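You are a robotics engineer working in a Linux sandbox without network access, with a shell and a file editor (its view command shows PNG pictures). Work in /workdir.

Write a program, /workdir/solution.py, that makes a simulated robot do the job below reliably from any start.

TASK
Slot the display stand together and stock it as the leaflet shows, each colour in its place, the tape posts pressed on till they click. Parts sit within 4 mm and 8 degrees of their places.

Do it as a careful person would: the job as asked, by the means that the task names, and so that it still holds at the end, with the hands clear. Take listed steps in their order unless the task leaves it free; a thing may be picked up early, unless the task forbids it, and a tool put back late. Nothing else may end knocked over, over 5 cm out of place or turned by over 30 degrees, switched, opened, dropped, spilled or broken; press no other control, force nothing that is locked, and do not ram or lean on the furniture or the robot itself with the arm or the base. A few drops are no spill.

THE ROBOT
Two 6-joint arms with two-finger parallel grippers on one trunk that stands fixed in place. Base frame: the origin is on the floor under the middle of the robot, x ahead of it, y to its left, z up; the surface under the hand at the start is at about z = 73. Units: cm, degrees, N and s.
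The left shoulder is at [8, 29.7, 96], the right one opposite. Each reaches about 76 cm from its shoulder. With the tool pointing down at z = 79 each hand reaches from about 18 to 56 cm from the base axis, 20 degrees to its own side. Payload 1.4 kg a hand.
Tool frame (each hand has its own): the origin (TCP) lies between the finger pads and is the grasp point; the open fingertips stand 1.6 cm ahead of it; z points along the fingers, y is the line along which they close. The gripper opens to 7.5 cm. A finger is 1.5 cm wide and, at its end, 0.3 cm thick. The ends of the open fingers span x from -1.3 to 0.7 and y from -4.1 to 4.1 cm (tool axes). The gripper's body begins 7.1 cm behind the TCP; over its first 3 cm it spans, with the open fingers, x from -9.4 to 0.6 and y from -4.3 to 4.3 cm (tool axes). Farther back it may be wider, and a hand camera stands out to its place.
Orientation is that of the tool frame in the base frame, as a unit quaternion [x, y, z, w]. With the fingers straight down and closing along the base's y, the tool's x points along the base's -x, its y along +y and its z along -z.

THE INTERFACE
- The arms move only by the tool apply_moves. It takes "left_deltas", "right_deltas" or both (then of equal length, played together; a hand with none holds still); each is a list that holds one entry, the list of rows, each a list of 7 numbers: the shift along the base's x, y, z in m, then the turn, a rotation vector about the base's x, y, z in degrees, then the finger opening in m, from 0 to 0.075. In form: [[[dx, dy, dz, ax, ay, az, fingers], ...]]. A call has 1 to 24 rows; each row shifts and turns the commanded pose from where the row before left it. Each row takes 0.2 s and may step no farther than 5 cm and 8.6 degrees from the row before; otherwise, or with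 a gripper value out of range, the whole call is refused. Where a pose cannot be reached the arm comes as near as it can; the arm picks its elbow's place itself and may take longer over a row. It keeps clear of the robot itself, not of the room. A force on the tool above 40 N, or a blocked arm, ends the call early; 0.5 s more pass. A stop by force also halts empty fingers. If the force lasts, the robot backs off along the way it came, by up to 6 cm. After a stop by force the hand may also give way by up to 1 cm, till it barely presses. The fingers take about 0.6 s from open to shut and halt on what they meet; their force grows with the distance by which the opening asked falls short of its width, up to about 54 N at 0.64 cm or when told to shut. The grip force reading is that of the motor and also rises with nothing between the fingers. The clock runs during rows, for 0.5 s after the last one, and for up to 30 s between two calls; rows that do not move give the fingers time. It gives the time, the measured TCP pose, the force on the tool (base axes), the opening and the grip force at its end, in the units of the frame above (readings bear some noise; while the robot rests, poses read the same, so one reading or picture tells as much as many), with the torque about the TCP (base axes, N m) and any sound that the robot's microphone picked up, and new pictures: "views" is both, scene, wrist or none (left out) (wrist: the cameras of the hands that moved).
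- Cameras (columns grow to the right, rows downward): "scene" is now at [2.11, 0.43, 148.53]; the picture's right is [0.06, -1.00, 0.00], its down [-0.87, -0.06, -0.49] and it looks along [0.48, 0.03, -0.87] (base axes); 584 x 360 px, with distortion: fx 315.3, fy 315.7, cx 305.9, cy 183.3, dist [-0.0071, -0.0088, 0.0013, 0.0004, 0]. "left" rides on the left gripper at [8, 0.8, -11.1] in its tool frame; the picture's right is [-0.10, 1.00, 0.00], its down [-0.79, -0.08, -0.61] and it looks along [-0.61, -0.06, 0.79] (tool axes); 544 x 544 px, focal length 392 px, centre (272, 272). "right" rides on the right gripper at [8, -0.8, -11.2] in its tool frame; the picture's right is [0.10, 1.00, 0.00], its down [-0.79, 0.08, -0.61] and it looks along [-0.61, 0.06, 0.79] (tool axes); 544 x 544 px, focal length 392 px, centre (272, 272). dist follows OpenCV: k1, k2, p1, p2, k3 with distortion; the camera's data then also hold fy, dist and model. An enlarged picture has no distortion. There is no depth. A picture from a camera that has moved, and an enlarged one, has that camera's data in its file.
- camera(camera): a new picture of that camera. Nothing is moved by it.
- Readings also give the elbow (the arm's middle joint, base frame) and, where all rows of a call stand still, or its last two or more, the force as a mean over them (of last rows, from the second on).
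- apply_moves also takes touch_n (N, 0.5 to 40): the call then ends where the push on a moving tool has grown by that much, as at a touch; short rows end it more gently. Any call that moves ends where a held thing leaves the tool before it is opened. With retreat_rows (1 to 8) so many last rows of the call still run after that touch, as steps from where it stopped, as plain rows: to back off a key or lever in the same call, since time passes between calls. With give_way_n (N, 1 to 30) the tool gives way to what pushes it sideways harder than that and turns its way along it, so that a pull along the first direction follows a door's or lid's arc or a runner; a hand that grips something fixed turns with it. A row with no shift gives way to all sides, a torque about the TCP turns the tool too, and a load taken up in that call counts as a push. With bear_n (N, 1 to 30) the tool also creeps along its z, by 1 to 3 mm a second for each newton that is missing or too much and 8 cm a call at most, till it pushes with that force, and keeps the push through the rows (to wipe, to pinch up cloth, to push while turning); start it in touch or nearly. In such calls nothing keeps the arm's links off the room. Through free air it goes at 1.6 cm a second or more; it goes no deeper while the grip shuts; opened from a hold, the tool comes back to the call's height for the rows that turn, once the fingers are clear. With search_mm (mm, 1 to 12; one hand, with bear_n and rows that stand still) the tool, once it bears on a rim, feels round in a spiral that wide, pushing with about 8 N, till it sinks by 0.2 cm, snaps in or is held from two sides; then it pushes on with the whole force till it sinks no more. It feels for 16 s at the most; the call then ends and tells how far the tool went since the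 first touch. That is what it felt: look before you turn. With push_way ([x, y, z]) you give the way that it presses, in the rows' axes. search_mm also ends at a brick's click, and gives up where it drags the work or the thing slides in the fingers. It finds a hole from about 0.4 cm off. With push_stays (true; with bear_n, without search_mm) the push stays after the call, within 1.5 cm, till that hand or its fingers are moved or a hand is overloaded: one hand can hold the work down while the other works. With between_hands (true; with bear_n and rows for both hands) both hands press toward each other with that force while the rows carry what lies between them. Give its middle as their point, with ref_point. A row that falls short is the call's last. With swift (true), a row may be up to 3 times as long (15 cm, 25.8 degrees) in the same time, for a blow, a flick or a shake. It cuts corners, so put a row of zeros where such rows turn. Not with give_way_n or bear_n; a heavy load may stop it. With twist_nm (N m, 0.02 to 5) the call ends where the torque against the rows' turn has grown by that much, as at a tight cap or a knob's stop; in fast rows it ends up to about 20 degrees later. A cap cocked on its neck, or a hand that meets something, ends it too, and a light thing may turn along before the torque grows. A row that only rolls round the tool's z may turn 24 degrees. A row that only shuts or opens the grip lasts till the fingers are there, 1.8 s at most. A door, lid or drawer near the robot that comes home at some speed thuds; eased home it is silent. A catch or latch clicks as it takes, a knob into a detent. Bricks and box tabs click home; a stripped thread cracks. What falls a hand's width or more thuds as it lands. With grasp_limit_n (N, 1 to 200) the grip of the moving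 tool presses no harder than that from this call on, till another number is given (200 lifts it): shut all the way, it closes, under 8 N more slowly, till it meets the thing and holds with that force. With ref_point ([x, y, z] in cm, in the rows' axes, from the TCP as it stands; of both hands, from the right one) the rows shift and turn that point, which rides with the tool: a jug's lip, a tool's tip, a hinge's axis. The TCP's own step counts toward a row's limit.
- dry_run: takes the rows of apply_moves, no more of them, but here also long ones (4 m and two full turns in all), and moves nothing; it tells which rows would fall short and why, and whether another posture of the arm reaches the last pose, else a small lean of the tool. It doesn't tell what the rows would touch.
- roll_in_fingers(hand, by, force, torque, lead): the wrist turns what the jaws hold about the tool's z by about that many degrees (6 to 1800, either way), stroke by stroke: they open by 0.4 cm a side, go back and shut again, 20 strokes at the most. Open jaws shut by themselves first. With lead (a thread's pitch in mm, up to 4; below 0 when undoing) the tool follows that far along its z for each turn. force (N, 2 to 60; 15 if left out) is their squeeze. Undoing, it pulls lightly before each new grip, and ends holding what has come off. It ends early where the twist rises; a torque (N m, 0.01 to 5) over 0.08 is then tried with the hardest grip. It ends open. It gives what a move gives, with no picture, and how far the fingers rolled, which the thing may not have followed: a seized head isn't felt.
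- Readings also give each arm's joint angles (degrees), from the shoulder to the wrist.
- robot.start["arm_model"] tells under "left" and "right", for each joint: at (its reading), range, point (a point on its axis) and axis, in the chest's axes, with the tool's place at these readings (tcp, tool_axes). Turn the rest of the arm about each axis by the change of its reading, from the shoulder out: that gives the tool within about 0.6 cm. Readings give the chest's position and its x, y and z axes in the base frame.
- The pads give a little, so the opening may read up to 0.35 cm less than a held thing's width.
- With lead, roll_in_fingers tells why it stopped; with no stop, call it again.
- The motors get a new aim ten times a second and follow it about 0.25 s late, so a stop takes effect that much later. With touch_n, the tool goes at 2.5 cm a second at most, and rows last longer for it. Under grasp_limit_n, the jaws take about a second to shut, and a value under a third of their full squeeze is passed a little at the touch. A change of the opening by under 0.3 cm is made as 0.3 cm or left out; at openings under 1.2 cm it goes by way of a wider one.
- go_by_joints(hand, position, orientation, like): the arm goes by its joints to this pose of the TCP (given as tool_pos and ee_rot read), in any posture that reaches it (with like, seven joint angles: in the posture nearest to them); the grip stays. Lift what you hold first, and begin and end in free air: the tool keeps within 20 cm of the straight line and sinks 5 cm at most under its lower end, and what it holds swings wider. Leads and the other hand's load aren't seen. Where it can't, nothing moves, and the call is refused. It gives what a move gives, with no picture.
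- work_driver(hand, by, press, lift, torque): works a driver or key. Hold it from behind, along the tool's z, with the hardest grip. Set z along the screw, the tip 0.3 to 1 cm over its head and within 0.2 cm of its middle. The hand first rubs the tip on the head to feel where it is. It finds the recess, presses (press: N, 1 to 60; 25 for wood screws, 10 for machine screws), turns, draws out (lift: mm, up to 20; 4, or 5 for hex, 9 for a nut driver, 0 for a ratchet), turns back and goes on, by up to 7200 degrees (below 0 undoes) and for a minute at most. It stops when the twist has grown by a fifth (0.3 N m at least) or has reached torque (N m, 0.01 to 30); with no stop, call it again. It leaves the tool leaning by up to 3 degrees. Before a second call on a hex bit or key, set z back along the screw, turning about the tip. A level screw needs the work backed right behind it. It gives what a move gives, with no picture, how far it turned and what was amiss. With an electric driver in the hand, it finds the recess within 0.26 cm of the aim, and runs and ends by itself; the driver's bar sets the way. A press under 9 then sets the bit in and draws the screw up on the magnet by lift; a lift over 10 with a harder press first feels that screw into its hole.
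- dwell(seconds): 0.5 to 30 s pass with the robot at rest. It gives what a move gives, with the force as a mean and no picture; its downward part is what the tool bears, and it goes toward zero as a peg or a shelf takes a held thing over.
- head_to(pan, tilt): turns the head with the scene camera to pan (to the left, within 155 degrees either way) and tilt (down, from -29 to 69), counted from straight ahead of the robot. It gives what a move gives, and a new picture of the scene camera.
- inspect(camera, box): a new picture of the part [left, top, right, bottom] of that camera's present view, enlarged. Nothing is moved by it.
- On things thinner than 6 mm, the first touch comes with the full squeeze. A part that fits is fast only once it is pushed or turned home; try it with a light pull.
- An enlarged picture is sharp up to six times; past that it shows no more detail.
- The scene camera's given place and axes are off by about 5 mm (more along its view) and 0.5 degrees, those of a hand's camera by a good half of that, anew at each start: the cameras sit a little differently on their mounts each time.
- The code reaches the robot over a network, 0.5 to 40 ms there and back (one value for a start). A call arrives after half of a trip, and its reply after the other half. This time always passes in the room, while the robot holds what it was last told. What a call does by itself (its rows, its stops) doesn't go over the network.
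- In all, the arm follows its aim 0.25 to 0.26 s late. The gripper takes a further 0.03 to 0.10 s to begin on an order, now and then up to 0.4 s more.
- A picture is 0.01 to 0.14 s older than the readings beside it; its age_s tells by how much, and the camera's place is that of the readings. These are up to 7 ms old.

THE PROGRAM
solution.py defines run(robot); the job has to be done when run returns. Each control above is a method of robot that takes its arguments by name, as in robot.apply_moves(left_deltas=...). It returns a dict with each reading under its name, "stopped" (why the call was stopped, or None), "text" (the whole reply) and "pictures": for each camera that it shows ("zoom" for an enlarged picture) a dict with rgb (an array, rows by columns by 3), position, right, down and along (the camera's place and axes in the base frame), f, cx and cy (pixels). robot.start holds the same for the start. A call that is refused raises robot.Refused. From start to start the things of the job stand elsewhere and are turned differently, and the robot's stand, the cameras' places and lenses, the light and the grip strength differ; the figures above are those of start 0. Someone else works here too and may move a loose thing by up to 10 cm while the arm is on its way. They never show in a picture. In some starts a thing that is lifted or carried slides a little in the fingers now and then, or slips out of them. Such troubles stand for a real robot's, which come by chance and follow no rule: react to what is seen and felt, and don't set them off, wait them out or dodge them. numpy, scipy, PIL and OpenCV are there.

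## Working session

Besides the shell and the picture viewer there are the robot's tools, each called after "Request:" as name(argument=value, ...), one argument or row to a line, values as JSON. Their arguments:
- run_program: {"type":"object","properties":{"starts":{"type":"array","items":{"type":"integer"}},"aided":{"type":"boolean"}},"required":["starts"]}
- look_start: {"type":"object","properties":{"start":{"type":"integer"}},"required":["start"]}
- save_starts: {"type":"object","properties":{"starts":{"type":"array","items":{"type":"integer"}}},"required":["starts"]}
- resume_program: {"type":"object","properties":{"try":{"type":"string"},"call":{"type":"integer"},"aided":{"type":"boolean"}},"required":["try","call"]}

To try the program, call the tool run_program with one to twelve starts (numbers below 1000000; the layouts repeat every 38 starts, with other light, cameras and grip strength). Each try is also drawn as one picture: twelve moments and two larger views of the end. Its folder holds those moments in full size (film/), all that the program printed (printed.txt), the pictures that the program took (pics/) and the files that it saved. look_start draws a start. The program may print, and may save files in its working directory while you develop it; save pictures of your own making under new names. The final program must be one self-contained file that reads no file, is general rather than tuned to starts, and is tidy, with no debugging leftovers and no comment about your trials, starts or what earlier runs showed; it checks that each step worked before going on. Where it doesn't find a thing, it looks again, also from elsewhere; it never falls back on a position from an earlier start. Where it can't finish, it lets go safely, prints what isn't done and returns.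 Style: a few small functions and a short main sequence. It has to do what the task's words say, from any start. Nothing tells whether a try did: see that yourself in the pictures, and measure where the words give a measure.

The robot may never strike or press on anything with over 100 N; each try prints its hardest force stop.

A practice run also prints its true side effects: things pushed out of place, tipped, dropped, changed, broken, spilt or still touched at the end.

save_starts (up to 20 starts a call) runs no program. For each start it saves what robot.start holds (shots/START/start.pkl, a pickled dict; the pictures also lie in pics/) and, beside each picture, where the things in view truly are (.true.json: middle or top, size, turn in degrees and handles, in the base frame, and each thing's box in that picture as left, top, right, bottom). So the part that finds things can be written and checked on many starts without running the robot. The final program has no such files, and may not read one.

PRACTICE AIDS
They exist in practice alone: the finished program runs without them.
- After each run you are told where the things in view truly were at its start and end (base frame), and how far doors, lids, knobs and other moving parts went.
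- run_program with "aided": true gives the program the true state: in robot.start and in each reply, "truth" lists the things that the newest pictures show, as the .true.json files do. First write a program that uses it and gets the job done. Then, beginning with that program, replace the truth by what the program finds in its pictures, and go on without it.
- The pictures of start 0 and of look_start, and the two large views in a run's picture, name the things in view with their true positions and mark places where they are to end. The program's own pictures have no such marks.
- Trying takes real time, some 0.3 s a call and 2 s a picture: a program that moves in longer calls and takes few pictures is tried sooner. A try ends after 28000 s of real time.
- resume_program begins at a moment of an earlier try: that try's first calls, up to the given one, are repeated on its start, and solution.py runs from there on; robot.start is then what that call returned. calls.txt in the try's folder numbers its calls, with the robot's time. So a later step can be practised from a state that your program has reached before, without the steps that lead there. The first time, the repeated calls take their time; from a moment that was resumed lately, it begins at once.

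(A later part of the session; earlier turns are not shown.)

```bash
cd /workdir && cat src/j_pick.py src/h_bench.py
```

```text
# ---------------------------------------------------------------- taking and letting go

def outline(part, T):
    return apply(T, corners(part.low, part.high))


def inner_points(part):
    return np.stack(np.meshgrid(*np.linspace(0.7 * part.low, 0.7 * part.high, 9).T), -1).reshape(-1, 3)


def drawn_back(part, T):
    """From a grasp at T, the pose in which the fingers are clear of the part."""
    if part.kind == "side":
        return shifted(T @ pose((0, 0, -8)), 1.5 * Z)
    return shifted(T, (part.high[2] - GRIPS[part.kind][0][2] + 1.6) * Z)


def look_at(bench, arm, part):
    """Makes sure, with the hand camera, that a loose part is where it is thought to be."""
    views = [arm.view()]
    slack = 1 if arm.sight(views, bench.bodies()) else 2.5
    sigma = doubt(np.array([0.3, 0.3, 0.06]) * slack, [0, 0, (3 if part.kind in SMALL else 1) * bool(part.period)])
    play, match = locate(views, [part.body()], part.middle(), sigma, bench.bodies([part]))
    if match < 0.45:
        raise Trouble(f"the {part.name} isn't where it was")
    part.T = play.motion() @ part.T


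def pick(bench, part, plan, spot=None):
    """Takes a part up. While it is held, its T is the place where it would be put down: spot, or where it lay."""
    arm, width = plan.arm, part.width
    bench.park(bench.other(arm))
    arm.opening = width + 1.5
    bench.travel(arm, drawn_back(part, part.T @ plan.turn_start @ plan.grasp))
    look_at(bench, arm, part)
    grasp = part.T @ plan.turn_start @ plan.grasp
    arm.reach(drawn_back(part, grasp))
    arm.reach(grasp)
    arm.grip(0)
    if abs(arm.width - width + 0.1) > 0.35:
        raise Trouble(f"missed the {part.name}")
    arm.held, arm.meant = part, inv(plan.turn_goal @ plan.grasp)
    arm.hold = arm.clamped(inv(arm.hand()) @ grasp @ arm.meant)
    part.T = part.T @ plan.turn_start @ inv(plan.turn_goal) if spot is None else spot
    arm.go(shifted(arm.hand(), 5 * Z), 0.5)


def let_go(bench, arm):
    part = arm.held
    part.T = arm.hand() @ arm.hold
    with contextlib.suppress(Trouble):
        arm.push(arm.hand(), rows=3)
    arm.held = None
    arm.grip(part.width + RELEASE.get(part.kind, 1.5))
    clear = drawn_back(part, arm.hand())
    arm.go(clear, 0.5, learn=False)
    if (short := gap(arm.hand(), clear)[2]) > 0.4:
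        arm.go(shifted(clear, min(short, 1.5) * Z), 0.5, learn=False)


def free_place(bench, arm):
    """The place for the held part, or the nearest free one if that has been taken."""
    part, room = arm.held, bench.room()
    filled = np.r_[inner_points(part), part.shape.rows[:, 0]]
    place = part.T if part.kind in UPRIGHT else level_pose(part.T, TABLE)
    if part.kind in UPRIGHT or room.distances(apply(place, filled)).min() > 0.2:
        return place
    for shift in sorted(itertools.product(range(-24, 25, 2), range(-24, 25, 2), [0]), key=np.linalg.norm):
        T = shifted(place, shift)
        points = apply(T, filled)
        if bench.mat[cells(points)].all() and room.distances(points).min() > 1.5:
            if ease(arm, T @ inv(arm.hold), 3.5, part.width + 1.5, room) > 0.1:
                return T
    raise Trouble(f"no free spot for the {part.name}")


def shows_mat(bench, arm, view, points):
    """Whether the hand camera shows the bare mat at these points, as far as it sees them."""
    pixels = view.pixels(points[None])
    strange = (likeness(view.sample(view.smooth, pixels), MAT, 1.2) < 0.5)[0] & (view.sample(view.free, pixels) > 0)[0]
    for shape, T in bench.bodies() + arm.load() + [(DECK, np.eye(4))]:
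        strange &= ~shape.hides(apply(inv(T), view.T[:3, 3]), apply(inv(T), points))
    return strange.mean() < 0.15


def set_down(bench, arm):
    """Puts the held part at its place on the table, after another look round if something seems to lie there."""
    part = arm.held
    for sure in (part.kind in UPRIGHT, True):
        spot = free_place(bench, arm)
        T = spot @ inv(arm.hold)
        bench.travel(arm, shifted(T, 4.5 * Z))
        view = arm.view()
        arm.sight([view], bench.bodies())
        if sure or shows_mat(bench, arm, view, apply(spot, inner_points(part) * [1, 1, 0])):
            break
        look_round(bench)
    arm.reach(shifted(T, (3 if part.kind in UPRIGHT else 1) * Z), 0.3)
    arm.push(shifted(T, -0.2 * Z), [(spot[:3, 3], -1.5 * Z)])
    let_go(bench, arm)
    part.T = level_pose(part.T, spot[2, 3])


def square_up(bench, arm):
    """Stands a plate that has swung in the fingers on the rack by its low corner, and rolls it back level."""
    part, R = arm.held, arm.held.T[:3, :3] @ arm.meant[:3, :3].T
    holds = [twist(np.r_[0, 0, 0, -share * arm.swing() * Y], FINGER_END) @ arm.hold for share in np.linspace(0, 1, 12)]
    corner = min((end * X for end in (-7, 7)), key=lambda corner: (R @ apply(arm.hold, corner))[2])
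    corner = corner * (1.6 if part is bench.header else 1)
    rest = apply(bench.rack.T, (0.6 * corner[0], -2.5, 2.6))
    poses = [pose(rest - R @ apply(hold, corner), R) for hold in holds]
    bench.travel(arm, shifted(poses[0], 3 * Z))
    arm.follow(np.array([arm.joints(T) for T in poses]), learn=False)
    arm.hold = holds[-1]
    arm.go(shifted(arm.hand(), 4 * Z), 0.5, learn=False)


def set_aside(bench, part, lane):
    """Moves a small part to a free spot or, if it can't be got at, a neighbour of it."""
    if part in bench.loose() and not any(arm.held for arm in bench.arms):
        apart = {other: np.linalg.norm(other.T[:3, 3] - part.T[:3, 3]) for other in bench.loose()}
        for other in sorted((other for other in apart if apart[other] < 7), key=apart.get):
            plan, spot = plan_aside(bench, other, lane, part.T[:3, 3])
            if plan:
                pick(bench, other, plan, spot)
                break
        else:
            if part.cleared:
                raise Trouble(f"no free spot for the {part.name}")
            part.cleared = True
    for arm in bench.arms:
        if arm.held:
            arm.held.cleared = True
            set_down(bench, arm)


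def pinch_base(bench, plan):
    """Sets one finger into a slot and pinches the strip beside it."""
    arm, base, outward = plan.arm, bench.base, np.sign(plan.grasp[1, 3]) * Y
    for attempt in range(5):
        arm.opening = 3.2
        bench.travel(arm, shifted(base.T @ plan.grasp, 3.5 * Z))
        look_at(bench, arm, base)
        T = base.T @ shifted(plan.grasp, outward * (arm.width / 2 - 1.22 + 0.04 * attempt * RNG.normal()))
        rim, tip = shifted(T, 1.05 * Z), FINGER_END - outward * arm.width / 2
        arm.poise(rim, tip, base.T[:3, :2] / [0.2, 0.04])
        arm.dip(rim, tip, 0.9)
        arm.push(T, [(apply(T, tip), -1.5 * Z)])
        arm.grip(0)
        if abs(arm.width - base.width + 0.1) < 0.3:
            return
        arm.go(shifted(arm.hand(), 2.5 * Z), 0.5, learn=False)
    raise Trouble("can't get hold of the base")


def draw_base(bench, track):
    base, plan = bench.base, plan_ahead(bench, bench.base, track[0], track[-1])
    arm = plan.arm
    pinch_base(bench, plan)
    hold = inv(arm.hand()) @ base.T
    try:
        for first in range(0, len(track), 6):
            arm.follow(np.array([arm.joints(T @ inv(hold)) for T in track[first:first + 6]]), learn=False)
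        goal = track[-1] @ inv(hold)
        for _ in range(3):
            goal = twist(0.9 * gap(arm.hand(), track[-1] @ inv(hold)) * [1, 1, 0, 0, 0, 1], goal[:3, 3]) @ goal
            arm.go(goal, learn=False)
        arm.push(arm.hand())
    finally:
        base.T = level_pose(arm.hand() @ hold, TABLE)
        arm.grip(base.width + RELEASE["base"])
        arm.go(shifted(arm.hand(), 3.5 * Z), 0.5, learn=False)
# ---------------------------------------------------------------- the bench: what stands where

class Bench:
    """All places are kept in the frame of the scene camera, which is levelled on the base and then stays still."""

    def __init__(self, robot):
        self.robot, self.kit = robot, make_kit()
        self.base, self.header = self.kit[0], self.kit[-1]
        self.rack = Part("rack", block_shape((105, 120, 112), 9, 7.5, 0, 3), 180)
        self.left, self.right = self.arms = Arm(robot, 1), Arm(robot, -1)
        for arm in self.arms:
            arm.jump(arm.home())
        self.eye = self.gain = self.size = self.mat = self.front = self.back = None
        self.clutter = []

    def parts(self, *kinds):
        return [part for part in self.kit if part.kind in kinds]

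    def placed(self):
        """All that stands somewhere."""
        return [part for part in self.kit + [self.rack] if part.T is not None and not self.holder(part)]

    def loose(self):
        """The small parts that lie on the table."""
        return [part for part in self.placed() if part.kind in SMALL and not part.seated]

    def bodies(self, without=()):
        return [part.body() for part in self.placed() if part not in without]

    def room(self, without=()):
        return Room(self.bodies(without), self.clutter)

    def other(self, arm):
        return self.right if arm is self.left else self.left

    def holder(self, part):
        return next((arm for arm in self.arms if arm.held is part), None)

    def room_for(self, arm):
        """The room with the other arm in it."""
        other = self.other(arm)
        return Room(self.bodies() + other.load(), self.clutter, arm_balls(other.side, other.q, other.width) + [0, 0, 0, 2.5])

    def photograph(self, points, zoom):
        """Enlarged pictures of the scene camera that show all these points."""
        pixels, size, views = self.eye.pixels(np.array(points, float)).clip(0, self.size), self.size // zoom, []
        low = np.minimum(pixels.min(0), pixels.mean(0) - size / 2).clip(0, self.size - size)
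        high = np.maximum(pixels.max(0), low + size)
        count = np.ceil((high - low - 8) / (size - 8) - 1e-6).astype(int)
        for left in np.linspace(low[0], high[0] - size[0], count[0]):
            for top in np.linspace(low[1], high[1] - size[1], count[1]):
                box = [int(left), int(top), int(left + size[0]), int(top + size[1])]
                views.append(View(self.robot.inspect(camera="scene", box=box)["pictures"]["zoom"], self.gain))
                views[-1].T = self.eye.T
        return views

    def glance(self, point):
        """One enlarged picture round a point, with the arms masked."""
        view = self.photograph([point], 4)[0]
        for ball in np.concatenate([arm_balls(arm.side, arm.q, arm.width) for arm in self.arms]):
            view.cover(ball[:3] + corners(-np.ones(3), np.ones(3)) * 0.8 * ball[3], 4)
        return view

    def whole_table(self):
        return self.photograph([(x, y, z) for x, z in ((18, 73), (84, 73), (84, 94)) for y in (-58, 48)], 3)

    def level(self, views):
        seen = locate(views, [self.base.body()], self.base.T[:3, 3], doubt(0.7, 0.7))[0].motion() @ self.base.T
        self.base.T = level_pose(seen, TABLE)
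        self.eye.T = self.base.T @ inv(seen) @ self.eye.T
        for view in views:
            view.T = self.eye.T

    def survey(self, tilt):
        """Turns the head to the table and finds the base, on which the camera is levelled."""
        picture = self.robot.head_to(pan=0, tilt=tilt)["pictures"]["scene"]
        self.gain = mat_gain(from_above([View(picture)], TABLE))
        self.eye, self.size = View(picture, self.gain), np.array(picture["rgb"].shape[1::-1])
        views = self.whole_table()
        self.base.T = find(views, self.base, [], bare_mat(views)[1])
        if self.base.T is not None:
            self.level(views)
            self.base.seated, self.mat, self.back = True, bare_mat(views)[1], self.base.T[0, 3] + 10
            self.front = GRID[..., 0][self.mat[:, len(GRID[0]) // 2] > 0].min()
            self.find_lost(views)
            posts = [post for post in self.parts("post") if post.T is not None]
            for post, T in zip(posts, sorted((post.T for post in posts), key=lambda T: -T[1, 3])):
                post.T = T
            self.map_clutter(views)
        return self.base.seated

    def lost(self):
        return [part for part in self.kit if part.T is None]

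    def find_lost(self, views):
        for part in self.parts("shelf", "header") + self.parts("side") + self.parts(*SMALL)[::-1]:
            if part.T is None:
                part.T, part.cleared = self.find_in_rack(views, part), False
            if part.T is None and part.kind != "side":
                part.T = find(views, part, self.placed(), self.mat)
            if part is self.header and part.T is not None and self.rack.T is None:
                self.rack.T = part.T @ pose((0.4, 5, -0.6))

    def find_in_rack(self, views, part):
        for y in (-5, 0, 5) if part.kind in UPRIGHT and self.rack.T is not None else ():
            T = self.rack.T @ pose((-0.4, y, 0.6))
            if all(np.linalg.norm(other.T[:3, 3] - T[:3, 3]) > 4 for other in self.placed() if other.kind in UPRIGHT):
                for along in (0.5, 2):
                    sigma = np.kron(np.eye(2), T[:3, :3]) @ doubt([along, 0.3, 0], [1, 0, 0.5])
                    play, match = locate(views, [(part.shape, T)], T[:3, 3], sigma, self.bodies())
                    if match > 0.45:
                        return play.motion() @ T
        return None

    def map_clutter(self, views):
        """Maps what covers the mat without belonging to the kit: low things, and the leaflet at the back."""
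        strange = cv2.erode(self.mat, np.ones((5, 5))) * (1 - bare_mat(views)[0])
        for part in self.placed():
            shade = [self.eye.on_level(pixel, TABLE)[:2] for pixel in
                     self.eye.pixels(apply(part.T, corners(part.low - 0.4, part.high + 0.4)))]
            cv2.fillConvexPoly(strange, cv2.convexHull(((shade - GRID[0, 0]) / CELL)[:, ::-1].astype(np.int32)), 0)
        strange = cv2.morphologyEx(strange, cv2.MORPH_OPEN, np.ones((5, 5)))
        self.clutter = [(CELL * cv2.distanceTransform(1 - covered, cv2.DIST_L2, 5), top)
                        for covered, top in ((strange, TABLE + 10.5), (strange * (GRID[..., 0] > self.back), TABLE + 32))]

    def travel(self, arm, T):
        """Takes the hand through free air to T."""
        if not arm.synced:
            arm.jump(chain(arm.side, arm.q)[0])
        arm.local = np.eye(4)
        goal, ends = arm.joints(T), [joints_for(arm.side, end)[0] for end in (arm.hand(), T)]
        if not (way := next(filter(None, (route(arm, *ends, self.room_for(arm), self.front) for _ in range(3))), None)):
            raise Trouble("no free way")
        for corner in way[:-1]:
            arm.follow(leg(arm.side, arm.q, arm.joints(chain(arm.side, corner)[0]), 2.5), learn=False)
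        arm.follow(leg(arm.side, arm.q, goal, 2.5))

    def park(self, arm):
        if np.linalg.norm(arm.hand()[:3, 3] - arm.home()[:3, 3]) > 6:
            self.travel(arm, arm.home())
            arm.synced = False

    def calibrate(self, arm):
        """Lets the hand camera see its fingertips, and then the table from several places."""
        for azimuth, lean in ((20, 62), (0, 70), (-20, 66), (40, 50)):
            self.travel(arm, pose([36, (30 + azimuth / 4) * arm.side, 103], pointing(azimuth * arm.side, lean)))
            if arm.find_fingertips():
                break
        seen, middle = 0, self.base.T[:3, 3]
        for azimuth, back, lean in ((20, 20, 12), (45, 24, 20), (-5, 22, 18), (30, 28, 25), (10, 14, 10)):
            spot = middle * [1, 1, 0] + [0, 6 * arm.side, 94] - rot(Z, -azimuth * arm.side) @ X * back
            T = pose(spot, pointing(-azimuth * arm.side, lean))
            if seen < 3 and joints_for(arm.side, T)[1] > 5 and self.room().clearance(arm.side, arm.joints(T), 7.5) > 3:
                self.travel(arm, T)
                if not seen:
                    arm.gain = 1.0
                    arm.gain = mat_gain(arm.view().rgb)
                seen += arm.sight([arm.view()], self.bodies())
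        self.park(arm)
        return seen > 0
```

```bash
cd /workdir && cat src/f_arm.py src/g_room.py
```

```text
# ---------------------------------------------------------------- one arm, its hand and its camera

FINGER_END = np.array([-0.2, 0, 1.6])
RUN_UP = np.array([0.3, 0, -0.8, 0, 0, 0])  # the best way to come to rest: from above and from the front
FRICTION = np.array([0.35, 1.35, 0.8, 0.8, 0.85, 0.75])  # degrees by which a moving joint trails its command
PLAY = np.diag([0.13, 0.13, 0.13, 0.3, 0.3, 0.3]) ** 2  # what the learnt offsets leave unexplained


class Trouble(Exception):
    """A step went otherwise than planned and has to be begun again."""


def corners(low, high):
    return np.array([(x, y, z) for x in (low[0], high[0]) for y in (low[1], high[1]) for z in (low[2], high[2])], float)


def hand_hulls(width):
    """Convex pieces of the gripper, in tool axes."""
    cuts = [corners((back, 0, z), (0.6, thick, z)) for back, thick, z in
            ((-0.95, 0.33, 1.62), (-3.3, 0.8, -1.2), (-6.3, 2.7, -4.4), (-9.4, 2.7, -7))]
    fingers = [(np.r_[a, b] + Y * width / 2) * [1, s, 1] for a, b in zip(cuts, cuts[1:]) for s in (-1, 1)]
    return fingers + [corners((-9.4, -6, -9), (0.7, 6, -6.6))]


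class Arm:
    """Steers by joint angles, since friction and give act joint by joint, and learns how far the readings are off."""

    def __init__(self, robot, side):
        self.robot, self.side, self.name = robot, side, "left" if side > 0 else "right"
        self.sag, self.friction = np.zeros(6), FRICTION.copy()
        self.offsets, self.local = np.zeros(15), np.eye(4)
        self.unsure = np.diag([0.7, 0.7, 0.7, 1.2, 1.2, 1.2, 0.2, 0.2, 0.2, 0.5, 0.5, 0.5, 0.6, 0.6, 0.3]) ** 2
        self.opening, self.gain, self.wrench, self.held, self.hold = 7.5, 1.0, np.zeros(6), None, None
        self.clicked, self.meant = False, None
        self.read(robot.start)
        self.aim, self.synced = self.q, False
        self.mount = inv(chain(side, self.q)[0]) @ View(robot.start["pictures"][self.name]).T

    def read(self, reply):
        """Joins the joint readings with the finer reading of the tool's pose."""
        q = np.delete(reply[self.name + "_joint angles"], 2)
        T = pose(reply[self.name + "_tool_pos"], Rotation.from_quat(reply[self.name + "_ee_rot"]).as_matrix())
        weight = np.array([60, 60, 60, 14, 14, 14.0])
        J = jacobian(self.side, q) * weight[:, None]
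        self.q = q + np.linalg.solve(J.T @ J + 200 * np.eye(6), J.T @ (gap(chain(self.side, q)[0], T) * weight))
        self.width = reply[self.name + "_grip_width"]
        self.clicked |= any(line.startswith("heard") and ("snap" in line or "click" in line) for line in reply["text"].split("\n"))

    def effect(self, q):
        """How the offsets (of the joints, the tool and the shoulder) move the tool."""
        return np.c_[jacobian(self.side, q), np.kron(np.eye(2), chain(self.side, q)[0][:3, :3]), np.eye(6)[:, :3]]

    def hand(self, q=None):
        """Where the tool truly is, as far as is known."""
        q = self.q if q is None else q
        T = chain(self.side, q)[0]
        return twist(self.effect(q) @ self.offsets, T[:3, 3]) @ T @ self.local

    def load(self):
        """What the hand holds, as a list of bodies."""
        return [(self.held.shape, self.hand() @ self.hold)] if self.held else []

    def clamped(self, hold):
        """The nearest hold that the pads allow: against the one that was meant, the part can only slide between them."""
        return twist(gap(np.eye(4), hold @ inv(self.meant)) * [1, 0, 1, 0, 1, 0], np.zeros(3)) @ self.meant

    def swing(self):
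        """By how many degrees the held part has turned between the pads."""
        return gap(self.meant, self.hold)[4]

    def joints(self, T):
        q, spare = joints_for(self.side, T)
        for _ in range(2):
            q, spare = joints_for(self.side, T @ inv(self.hand(q)) @ chain(self.side, q)[0])
        if spare < -12:
            raise Trouble("out of reach")
        return q.clip(LOWEST, HIGHEST)

    def bend(self, q, wrench=np.zeros(6)):
        """How far the command must lead the joints to carry the load and to bring this force (N) and torque (N cm) to bear."""
        load = np.r_[0, 0, self.held.weight if self.held else 0, 0, 0, 0]
        return np.degrees(jacobian(self.side, q).T @ ((wrench + load) * np.repeat([np.degrees(1), 1], 3)) / 100 / STIFFNESS)

    def lead(self, ways):
        """How far the command must lead joints that turn these ways (-1 to 1)."""
        return self.sag + ways * self.friction

    def aims(self, path, bends):
        """Commands that lead along a path of joint angles, ahead of it by the joints' friction."""
        path = np.r_[[self.q], path]
        ways = np.r_[path[1:2] - path[:1], np.diff(path, axis=0)] * (len(path) - 1)
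        aims = (path + self.lead(np.sign(ways) * (abs(ways) > 0.1)) + bends).clip(LOWEST, HIGHEST)
        return np.r_[aims, aims[-1:]]

    def rows(self, aims):
        poses = [chain(self.side, q)[0] for q in np.r_[[self.aim], aims]]
        self.aim = aims[-1]
        return [[*(gap(A, B) * [0.01, 0.01, 0.01, 1, 1, 1]), self.opening / 100] for A, B in zip(poses, poses[1:])]

    def play(self, aims):
        """Sends joint commands, with as many rows between them as the limits of a row ask for."""
        dense = []
        for a, b in zip(np.r_[[self.aim], aims], aims):
            step = gap(chain(self.side, a)[0], chain(self.side, b)[0])
            count = int(max(np.linalg.norm(step[:3]) / 4, np.linalg.norm(step[3:]) / 7.5)) + 1
            dense += list(np.linspace(a, b, count + 1)[1:])
        for first in range(0, len(dense), 24):
            try:
                reply = self.robot.apply_moves(**{self.name + "_deltas": [self.rows(dense[first:first + 24])]})
                self.read(reply)
                stop = reply["stopped"] or self.name + " hand out of reach" in reply["text"] and "out of reach"
            except self.robot.Refused as refusal:
                stop = str(refusal)
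            if stop:
                self.aim, self.synced = self.q, False
                raise Trouble(stop)

    def follow(self, path, learn=True):
        """Goes along a path through free air, and learns the friction from where it ends."""
        start, self.wrench = self.q, np.zeros(6)
        way = path[-1] - (path[-2] if len(path) > 1 else start)
        self.play(self.aims(path, [self.bend(q) for q in np.r_[[start], path]]))
        ways = np.sign(way) * (abs(way) * len(path) > 0.1) * learn
        most = np.where((self.q - start) * ways > 0.25, 0.7, 0.2) * abs(ways)
        missing = (0.6 * (path[-1] - self.q)).clip(-most, most)
        self.sag = self.sag + 0.6 * missing
        self.friction = (self.friction + 0.4 * missing * ways).clip(0.65 * FRICTION, 1.35 * FRICTION)

    def push(self, T, forces=(), rows=4, sway=()):
        """Works in touch: goes toward T, ever ready to sink, and brings forces to bear, each given with its point.

        Then come the further forces of sway, a list for each row.
        """
        down = np.linalg.solve(jacobian(self.side, self.q), np.r_[-Z, 0, 0, 0])
        lag = self.lead((down / 0.3).clip(-1, 1))
        goal, wrench = self.joints(T), self.wrench_of(forces)
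        steps = list(zip(np.linspace(self.q, goal, rows + 1), np.linspace(self.wrench, wrench, rows + 1)))[1:]
        steps += [(goal, wrench + self.wrench_of(more)) for more in list(sway) + [()]]
        self.wrench = wrench
        self.play(np.clip([q + lag + self.bend(q, load) for q, load in steps], LOWEST, HIGHEST))

    def wrench_of(self, forces):
        return sum((np.r_[force, np.cross(point - self.hand()[:3, 3], force)] for point, force in forces), np.zeros(6))

    def poise(self, T, point, scale, tries=16):
        """Comes to rest just over T, where a dip leads point (tool axes) to its place; scale weighs the miss.

        Each try is a run-up with all joints, so that friction is alike each time.
        """
        target, self.wrench = apply(T, point), np.zeros(6)
        way = self.dip_line(target)[0]
        goal = self.joints(shifted(T, -0.45 * way))
        J = jacobian(self.side, goal)
        ways = np.array(min(itertools.product((-1, 1), (1,), *[(-1, 1)] * 4),
                            key=lambda ways: np.linalg.norm((J @ ways - RUN_UP) * [1, 1, 0.5, 0.1, 0.1, 0.1])))
        for count in range(tries):
            aims = [goal - ways + self.lead(-ways)] * 2 + list(np.linspace(goal - ways, goal, 5) + self.lead(ways))
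            self.play(np.clip(aims + aims[-1:] + self.bend(goal), LOWEST, HIGHEST))
            self.sag = self.sag + (goal - self.q).clip(-0.8, 0.8) / min(count + 1.2, 3)
            miss = apply(self.hand(), point) - target
            if np.linalg.norm((miss + miss[2] * way) @ scale) < 1 + count / 8:
                break

    def dip_line(self, place):
        """How a place on the hand moves, and how far the shoulder turns, for each cm that the shoulder alone lowers it."""
        _, joints, axes = chain(self.side, self.q)
        way = np.cross(axes[1], place - joints[1])
        return way / -way[2], np.degrees(1 / -way[2])

    def dip(self, T, point, depth):
        """Lowers point (tool axes) to depth under its place at T, with the shoulder alone, which keeps it on a known line."""
        aims = np.tile((self.aim + self.q + self.sag + self.bend(self.q)) / 2, (5, 1))
        for count in range(3):
            place = apply(self.hand(), point)
            height = place[2] - apply(T, point)[2]
            if height > 0.08 or not count:
                aims[:, 1] = self.aim[1] + np.array([0, 1, 2, 3, 3]) / 3 * (height + depth) * self.dip_line(place)[1]
                self.play(aims.clip(LOWEST, HIGHEST))

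    def line(self, T, step):
        start = self.hand()
        way = gap(start, T)
        count = int(max(np.linalg.norm(way[:3]) / step, np.linalg.norm(way[3:]) / (3 * step))) + 1
        return np.array([self.joints(twist(way * (k + 1) / count, start[:3, 3]) @ start) for k in range(count)])

    def go(self, T, step=0.8, learn=True):
        """Moves the tool straight to T, by step (cm) in each row."""
        self.follow(self.line(T, step), learn)

    def reach(self, T, within=0.2):
        """Goes to T and makes up for what friction has left of the way."""
        for count in range(7):
            self.go(T)
            if np.linalg.norm(gap(self.hand(), T) * [1, 1, 0.7, 0.1, 0.1, 0.1]) < within * (1 + count / 4):
                return
        raise Trouble("the hand is held up")

    def jump(self, T):
        """Sets the commanded pose outright, since it isn't known at the start or after a stop."""
        with contextlib.suppress(self.robot.Refused):
            q, turned = joints_for(self.side, T)[0], Rotation.from_matrix(T[:3, :3]).as_quat()
            self.read(self.robot.go_by_joints(hand=self.name, position=T[:3, 3], orientation=turned, like=np.insert(q, 2, 0)))
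            self.aim, self.sag, self.synced = q, np.zeros(6), True

    def grip(self, opening):
        self.opening = opening
        self.play(np.array([self.aim] * 3))

    def home(self):
        return pose([15, 54 * self.side, 98], pointing(70 * self.side, 10))

    def view(self, focus=None):
        """A picture of the hand camera with the gripper masked; enlarged round the points of focus."""
        T = self.hand()
        if focus is None:
            view = View(self.robot.camera(camera=self.name)["pictures"][self.name], self.gain)
        else:
            view = View(self.robot.inspect(camera=self.name, box=self.box_round(focus))["pictures"]["zoom"], self.gain)
        view.T = T @ self.mount
        self.mask(view)
        return view

    def mask(self, view):
        for hull in hand_hulls(self.width + 0.15 * bool(self.held)):
            view.cover(apply(self.hand(), hull), int(view.f / 130))

    def box_round(self, points):
        local = apply(inv(self.hand() @ self.mount), points)
        pixels = (272 + 392 * local[:, :2] / local[:, 2:].clip(2)).clip(0, 544)
        half = np.clip(np.ptp(pixels, axis=0).max() / 2 + 32, 60, 272)
        middle = ((pixels.min(0) + pixels.max(0)) / 2).clip(half, 544 - half)
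        return [int(v) for v in (*(middle - half), *(middle + half))]

    def doubt(self, slack=0.0):
        """How far the hand may be from where the readings put it, against things known to within slack (cm)."""
        A = self.effect(self.q)
        return 1.3 * np.linalg.cholesky(A @ self.unsure @ A.T + PLAY + np.diag(slack * np.repeat([1, 2], 3)) ** 2)

    def sight(self, views, bodies):
        """Tells from things whose places are known where the hand truly is, and learns the offsets from it."""
        T, A = self.hand(), self.effect(self.q)
        play, match = locate(views, bodies, T[:3, 3], self.doubt())
        if match < 0.7:
            play, match = max((play, match), locate(views, bodies, T[:3, 3], self.doubt(0.6)), key=lambda found: found[1])
        if match < 0.45:
            return False
        true, self.local = inv(play.motion()) @ T, np.eye(4)
        gain = self.unsure @ A.T @ np.linalg.inv(A @ self.unsure @ A.T + PLAY + play.spread)
        self.offsets = self.offsets + gain @ gap(self.hand(), true)
        self.unsure = self.unsure - gain @ A @ self.unsure + 0.02 ** 2 * np.eye(15)
        self.local = inv(self.hand()) @ true
        for view in views:
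            view.T = true @ self.mount
        return True

    def find_fingertips(self):
        """Sets the camera's place on the hand right by the open fingertips. Needs a plain background."""
        tips = np.array([(0.5, s * (self.width / 2 + 0.2), 1.55) for s in (-1, 1)])
        view, rays = self.view(apply(self.hand(), tips)), []
        view.T = self.mount
        for tip in tips:
            pixels = view.pixels(tip) + np.dstack(np.meshgrid(*[np.arange(-25, 25, 0.25) * view.f / 392] * 2))
            light = view.sample(view.rgb.max(2), pixels)
            dark = np.percentile(light[-40:], 8)
            finger = (light < dark + 0.4 * (np.median(light[:40]) - dark)).astype(np.uint8)
            labels = cv2.connectedComponents(cv2.morphologyEx(finger, cv2.MORPH_OPEN, np.ones((5, 5))))[1]
            row, column = np.nonzero(labels == np.bincount(labels[-1], labels[-1] > 0).argmax())
            end = pixels[row, column][row <= row.min() + 8].mean(0)
            rays.append(self.mount[:3, :3] @ unit(np.r_[(end - view.centre) / view.f, 1]))
        reach, miss = np.linalg.lstsq(np.c_[-rays[0], rays[1]], tips[1] - tips[0], rcond=None)[:2]
        place = tips.mean(0) - (reach[:, None] * rays).mean(0)
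        if miss[0] > 0.12 ** 2 or np.linalg.norm(place - self.mount[:3, 3]) > 1.1:
            return False
        self.mount = pose(place, self.mount[:3, :3])
        return True
# ---------------------------------------------------------------- keeping clear

FINGER_BALLS = np.array([(0.4, 1.45, 0.15), (-0.8, 1.45, 0.15), (0.3, 0.1, 0.26), (-0.8, 0.1, 0.26), (-1.9, 0.1, 0.26),
                         (0.15, -1.3, 0.4), (-1.4, -1.3, 0.4), (-2.9, -1.3, 0.4), (-0.3, -2.8, 0.8), (-2, -2.8, 0.8),
                         (-3.8, -2.8, 0.8), (-0.8, -4.8, 1.3), (-3, -4.8, 1.3), (-5.4, -5, 1.3), (-8, -6.2, 1.3)])
BODY_BALLS = np.array([(x, y, -8.3, 2.0) for x in (-1.4, -4.4, -7.4) for y in (-2.6, 0, 2.6)]
                      + [(-4.4, 0, -12, 3.5), (-4.4, 0, -16.6, 3.8), (1.5, 0, -12.3, 1.5), (4.5, 0, -12.3, 1.3),
                         (8.3, 0, -12.2, 2.6)])


def arm_balls(side, q, width):
    """Balls (x, y, z, radius) that fill the forearm and the hand."""
    T, joints, _ = chain(side, q)
    x, z, radius = FINGER_BALLS.T
    hand = np.concatenate([np.c_[x, s * (width / 2 + radius), z, radius] for s in (-1, 1)] + [BODY_BALLS])
    links = np.r_[np.linspace(joints[2], joints[3], 5), joints[4:5]]
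    return np.r_[np.c_[apply(T, hand[:, :3]), hand[:, 3]], np.c_[links, np.full(len(links), 4.5)]]


def off_robot(balls):
    """The least gap between these balls and the robot's deck and shoulder columns, less a margin."""
    x, y, z = balls[:, 0], abs(balls[:, 1]), balls[:, 2]
    gaps = [np.linalg.norm(out.clip(0), axis=1) + out.max(1).clip(max=0) - balls[:, 3]
            for out in (np.c_[x - 17, y - 44, z - 85.7], np.c_[np.hypot(x - 6, y - 30) - 6.5, z - 112])]
    return np.min(gaps) - np.clip(0.7 * np.min(gaps), 0, 1.5)


class Room:
    """Distances to bodies, to balls and to the clutter, a list of (map of distances over GRID, height)."""

    def __init__(self, bodies, clutter, balls=()):
        solids = [(inv(T), np.array(box[0]), np.array(box[1]), False) for shape, T in bodies for box in shape.boxes]
        solids += [(inv(T), np.array([x - r, y - r, low]), np.array([x + r, y + r, high]), True)
                   for shape, T in bodies for x, y, r, low, high in shape.rounds]
        into, low, high, self.round = map(np.array, zip(*solids))
        self.turn, self.shift, self.half = into[:, :3, :3], into[:, :3, 3] - (low + high) / 2, (high - low) / 2
        self.clutter, self.balls = clutter, balls

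    def distances(self, points):
        if len(points) > 1000:
            return np.concatenate([self.distances(some) for some in np.array_split(points, len(points) // 500)])
        local = points @ self.turn.transpose(0, 2, 1) + self.shift[:, None]
        out = abs(local) - self.half[:, None]
        out[self.round, :, :2] = 0.707 * (np.linalg.norm(local[self.round, :, :2], axis=2) - self.half[self.round, :1])[..., None]
        nearest = (np.linalg.norm(out.clip(0), axis=2) + out.max(2).clip(max=0)).min(0)
        for distance, top in self.clutter:
            nearest = np.minimum(nearest, np.hypot(distance[cells(points)], (points[:, 2] - top).clip(0)))
        if len(self.balls):
            nearest = np.minimum(nearest, (cdist(points, self.balls[:, :3]) - self.balls[:, 3]).min(1))
        return nearest

    def clearance(self, side, q, width, carried=None):
        """The least gap between the room and the arm with the points (tool axes) that it carries."""
        balls = arm_balls(side, q, width)
        free = min((balls[:, 2] - balls[:, 3])[balls[:, 3] > 0.5].min() - TABLE, off_robot(balls[:-6]))
        if carried is not None:
            balls = np.r_[balls, np.c_[apply(chain(side, q)[0], carried), np.zeros(len(carried))]]
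        return min(free, (self.distances(balls[:, :3]) - balls[:, 3]).min())


def leg(side, a, b, step):
    """Joint angles on the way from a to b, about step (cm) apart."""
    count = int(max(np.linalg.norm(jacobian(side, (a + b) / 2)[:3] @ (b - a)), 0.4 * abs(b - a).max()) / step) + 1
    return np.linspace(a, b, count + 1)[1:]


def waypoints(side, start, goal):
    """Postures that a way may lead through: above both ends, drawn back from them, and scattered between them."""
    poses = []
    for T in (chain(side, start)[0], chain(side, goal)[0]):
        back = unit(np.r_[[6, 30 * side] - T[:2, 3], 0])
        poses += [shifted(T, up * Z + pull * back) for up, pull in itertools.product((1.5, 4, 8, 13), (0, 3, 7, 15))]
    for share, turned in RNG.uniform(-0.2, 1.2, (160, 2)).clip(0, 1):
        place, axes = (chain(side, start + part * (goal - start))[0] for part in (share, max(share, turned)))
        poses.append(pose(place[:3, 3] + RNG.triangular([-18, -15, 0], [-3, 0, 3], [8, 15, 25]), axes[:3, :3]))
    return [q for q, spare in (joints_for(side, T) for T in poses) if spare > 3]


def route(arm, start, goal, room, front):
    """The corners of a short way, in joint angles, that keeps clear of the room; None if none was found.

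    A load is rather carried low, and well behind the table's front.
    """
    carried = apply(arm.hold, arm.held.shape.rows[::3, 0]) if arm.held else None
    ends = [(chain(arm.side, q)[0][:3, 3], room.clearance(arm.side, q, arm.width, carried)) for q in (start, goal)]

    def shortfall(postures):
        worst = 0.0
        for q in postures:
            T = chain(arm.side, q)[0]
            wanted = min(3.0, *(free + 0.25 * np.linalg.norm(T[:3, 3] - p) for p, free in ends))
            low = 0 if carried is None else TABLE + 1 - apply(T, carried)[:, 2].min()
            if (worst := max(worst, low, wanted - room.clearance(arm.side, q, arm.width, carried))) > 2:
                return np.inf
        return worst

    nodes = np.array([start, goal] + [q for q in waypoints(arm.side, start, goal) if shortfall([q]) < 0.5])
    places = np.array([chain(arm.side, q)[0][:3, 3] for q in nodes])
    cost = 5 + np.maximum(np.linalg.norm(places[:, None] - places, axis=2), 0.4 * abs(nodes[:, None] - nodes).max(2))
    if arm.held:
        exposed = (places[:, 2] - TABLE) / 24 + (front + 13 - places[:, 0]).clip(0) / 8
        cost *= exposed[:, None] + exposed
    known = np.full(cost.shape, -1.0)
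    for count in itertools.count():
        costs, before = dijkstra(np.where((known < 0) & (count > 1500), np.inf, cost + 60 * known.clip(0)), False, 1, True)
        if costs[0] == np.inf:
            return None
        way = [0]
        while way[-1] != 1:
            way.append(before[way[-1]])
        if (known[way[:-1], way[1:]] >= 0).all():
            return list(nodes[way[1:]])
        for a, b in zip(way, way[1:]):
            if known[a, b] < 0:
                known[a, b] = known[b, a] = shortfall(RNG.permutation(leg(arm.side, nodes[a], nodes[b], 2.0)))
```

Request:
resume_program(
  try="055_start216",
  call=1072,
)

```text
start 216: the program ran to its end; ended at 1992 s after 80 calls; force stops 0; side effects: none; picture: runs/056_start216/film.png
truly, at the start (base frame, cm): stand base middle [56.5, -5.5, 73.9], turned -90.0 degrees; stepped side middle [61.9, 20.5, 83.5], turned -95.0 degrees; header sign middle [60.9, 15.5, 76.4], turned -5.0 degrees; stand shelf middle [56.2, -31.0, 73.5], turned 0.0 degrees; stand shelf middle [56.2, -39.0, 73.5], turned 0.0 degrees; stand shelf middle [56.2, -23.0, 74.0], turned 0.0 degrees; washi tape roll middle [39.4, -23.4, 73.7], turned -12.0 degrees; flower stamp middle [42.0, -1.7, 74.2], turned -136.0 degrees; washi tape roll middle [40.6, -35.0, 73.7], turned -170.0 degrees; flower stamp middle [36.2, 25.0, 74.2], turned -41.0 degrees; washi tape roll middle [40.5, -12.5, 73.7], turned -122.0 degrees; flower stamp middle [37.1, 9.8, 74.2], turned 137.0 degrees; glitter jar middle [34.7, 16.6, 74.9], turned 47.0 degrees; glitter jar middle [45.9, 19.2, 74.9], turned -112.0 degrees; glitter jar middle [35.1, -4.8, 74.9], turned 87.0 degrees; glitter jar middle [46.3, 10.2, 74.9], turned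 -178.0 degrees
truly, at the end (base frame, cm): stand base middle [43.4, -6.1, 73.9], turned -86.0 degrees; stepped side middle [43.1, 3.4, 83.5], turned -86.0 degrees; stepped side middle [44.7, -15.5, 83.5], turned -86.0 degrees; header sign middle [51.8, -5.4, 92.5], turned -85.0 degrees; stand shelf middle [37.4, -6.5, 78.0], turned 95.0 degrees; stand shelf middle [42.7, -6.1, 81.5], turned 95.0 degrees; stand shelf middle [47.9, -5.7, 85.5], turned 95.0 degrees; washi tape roll middle [47.5, -0.2, 86.2], turned 112.0 degrees; flower stamp middle [36.9, -1.0, 79.1], turned -85.0 degrees; washi tape roll middle [47.9, -5.7, 86.2], turned -76.0 degrees; flower stamp middle [37.4, -6.5, 79.1], turned -85.0 degrees; washi tape roll middle [48.4, -11.3, 86.2], turned 92.0 degrees; flower stamp middle [37.8, -12.1, 79.1], turned -176.0 degrees; glitter jar middle [42.1, 0.5, 83.3], turned 142.0 degrees; glitter jar middle [42.5, -3.9, 83.3], turned 162.0 degrees; glitter jar middle [42.9, -8.3, 83.3], turned -118.0 degrees
```

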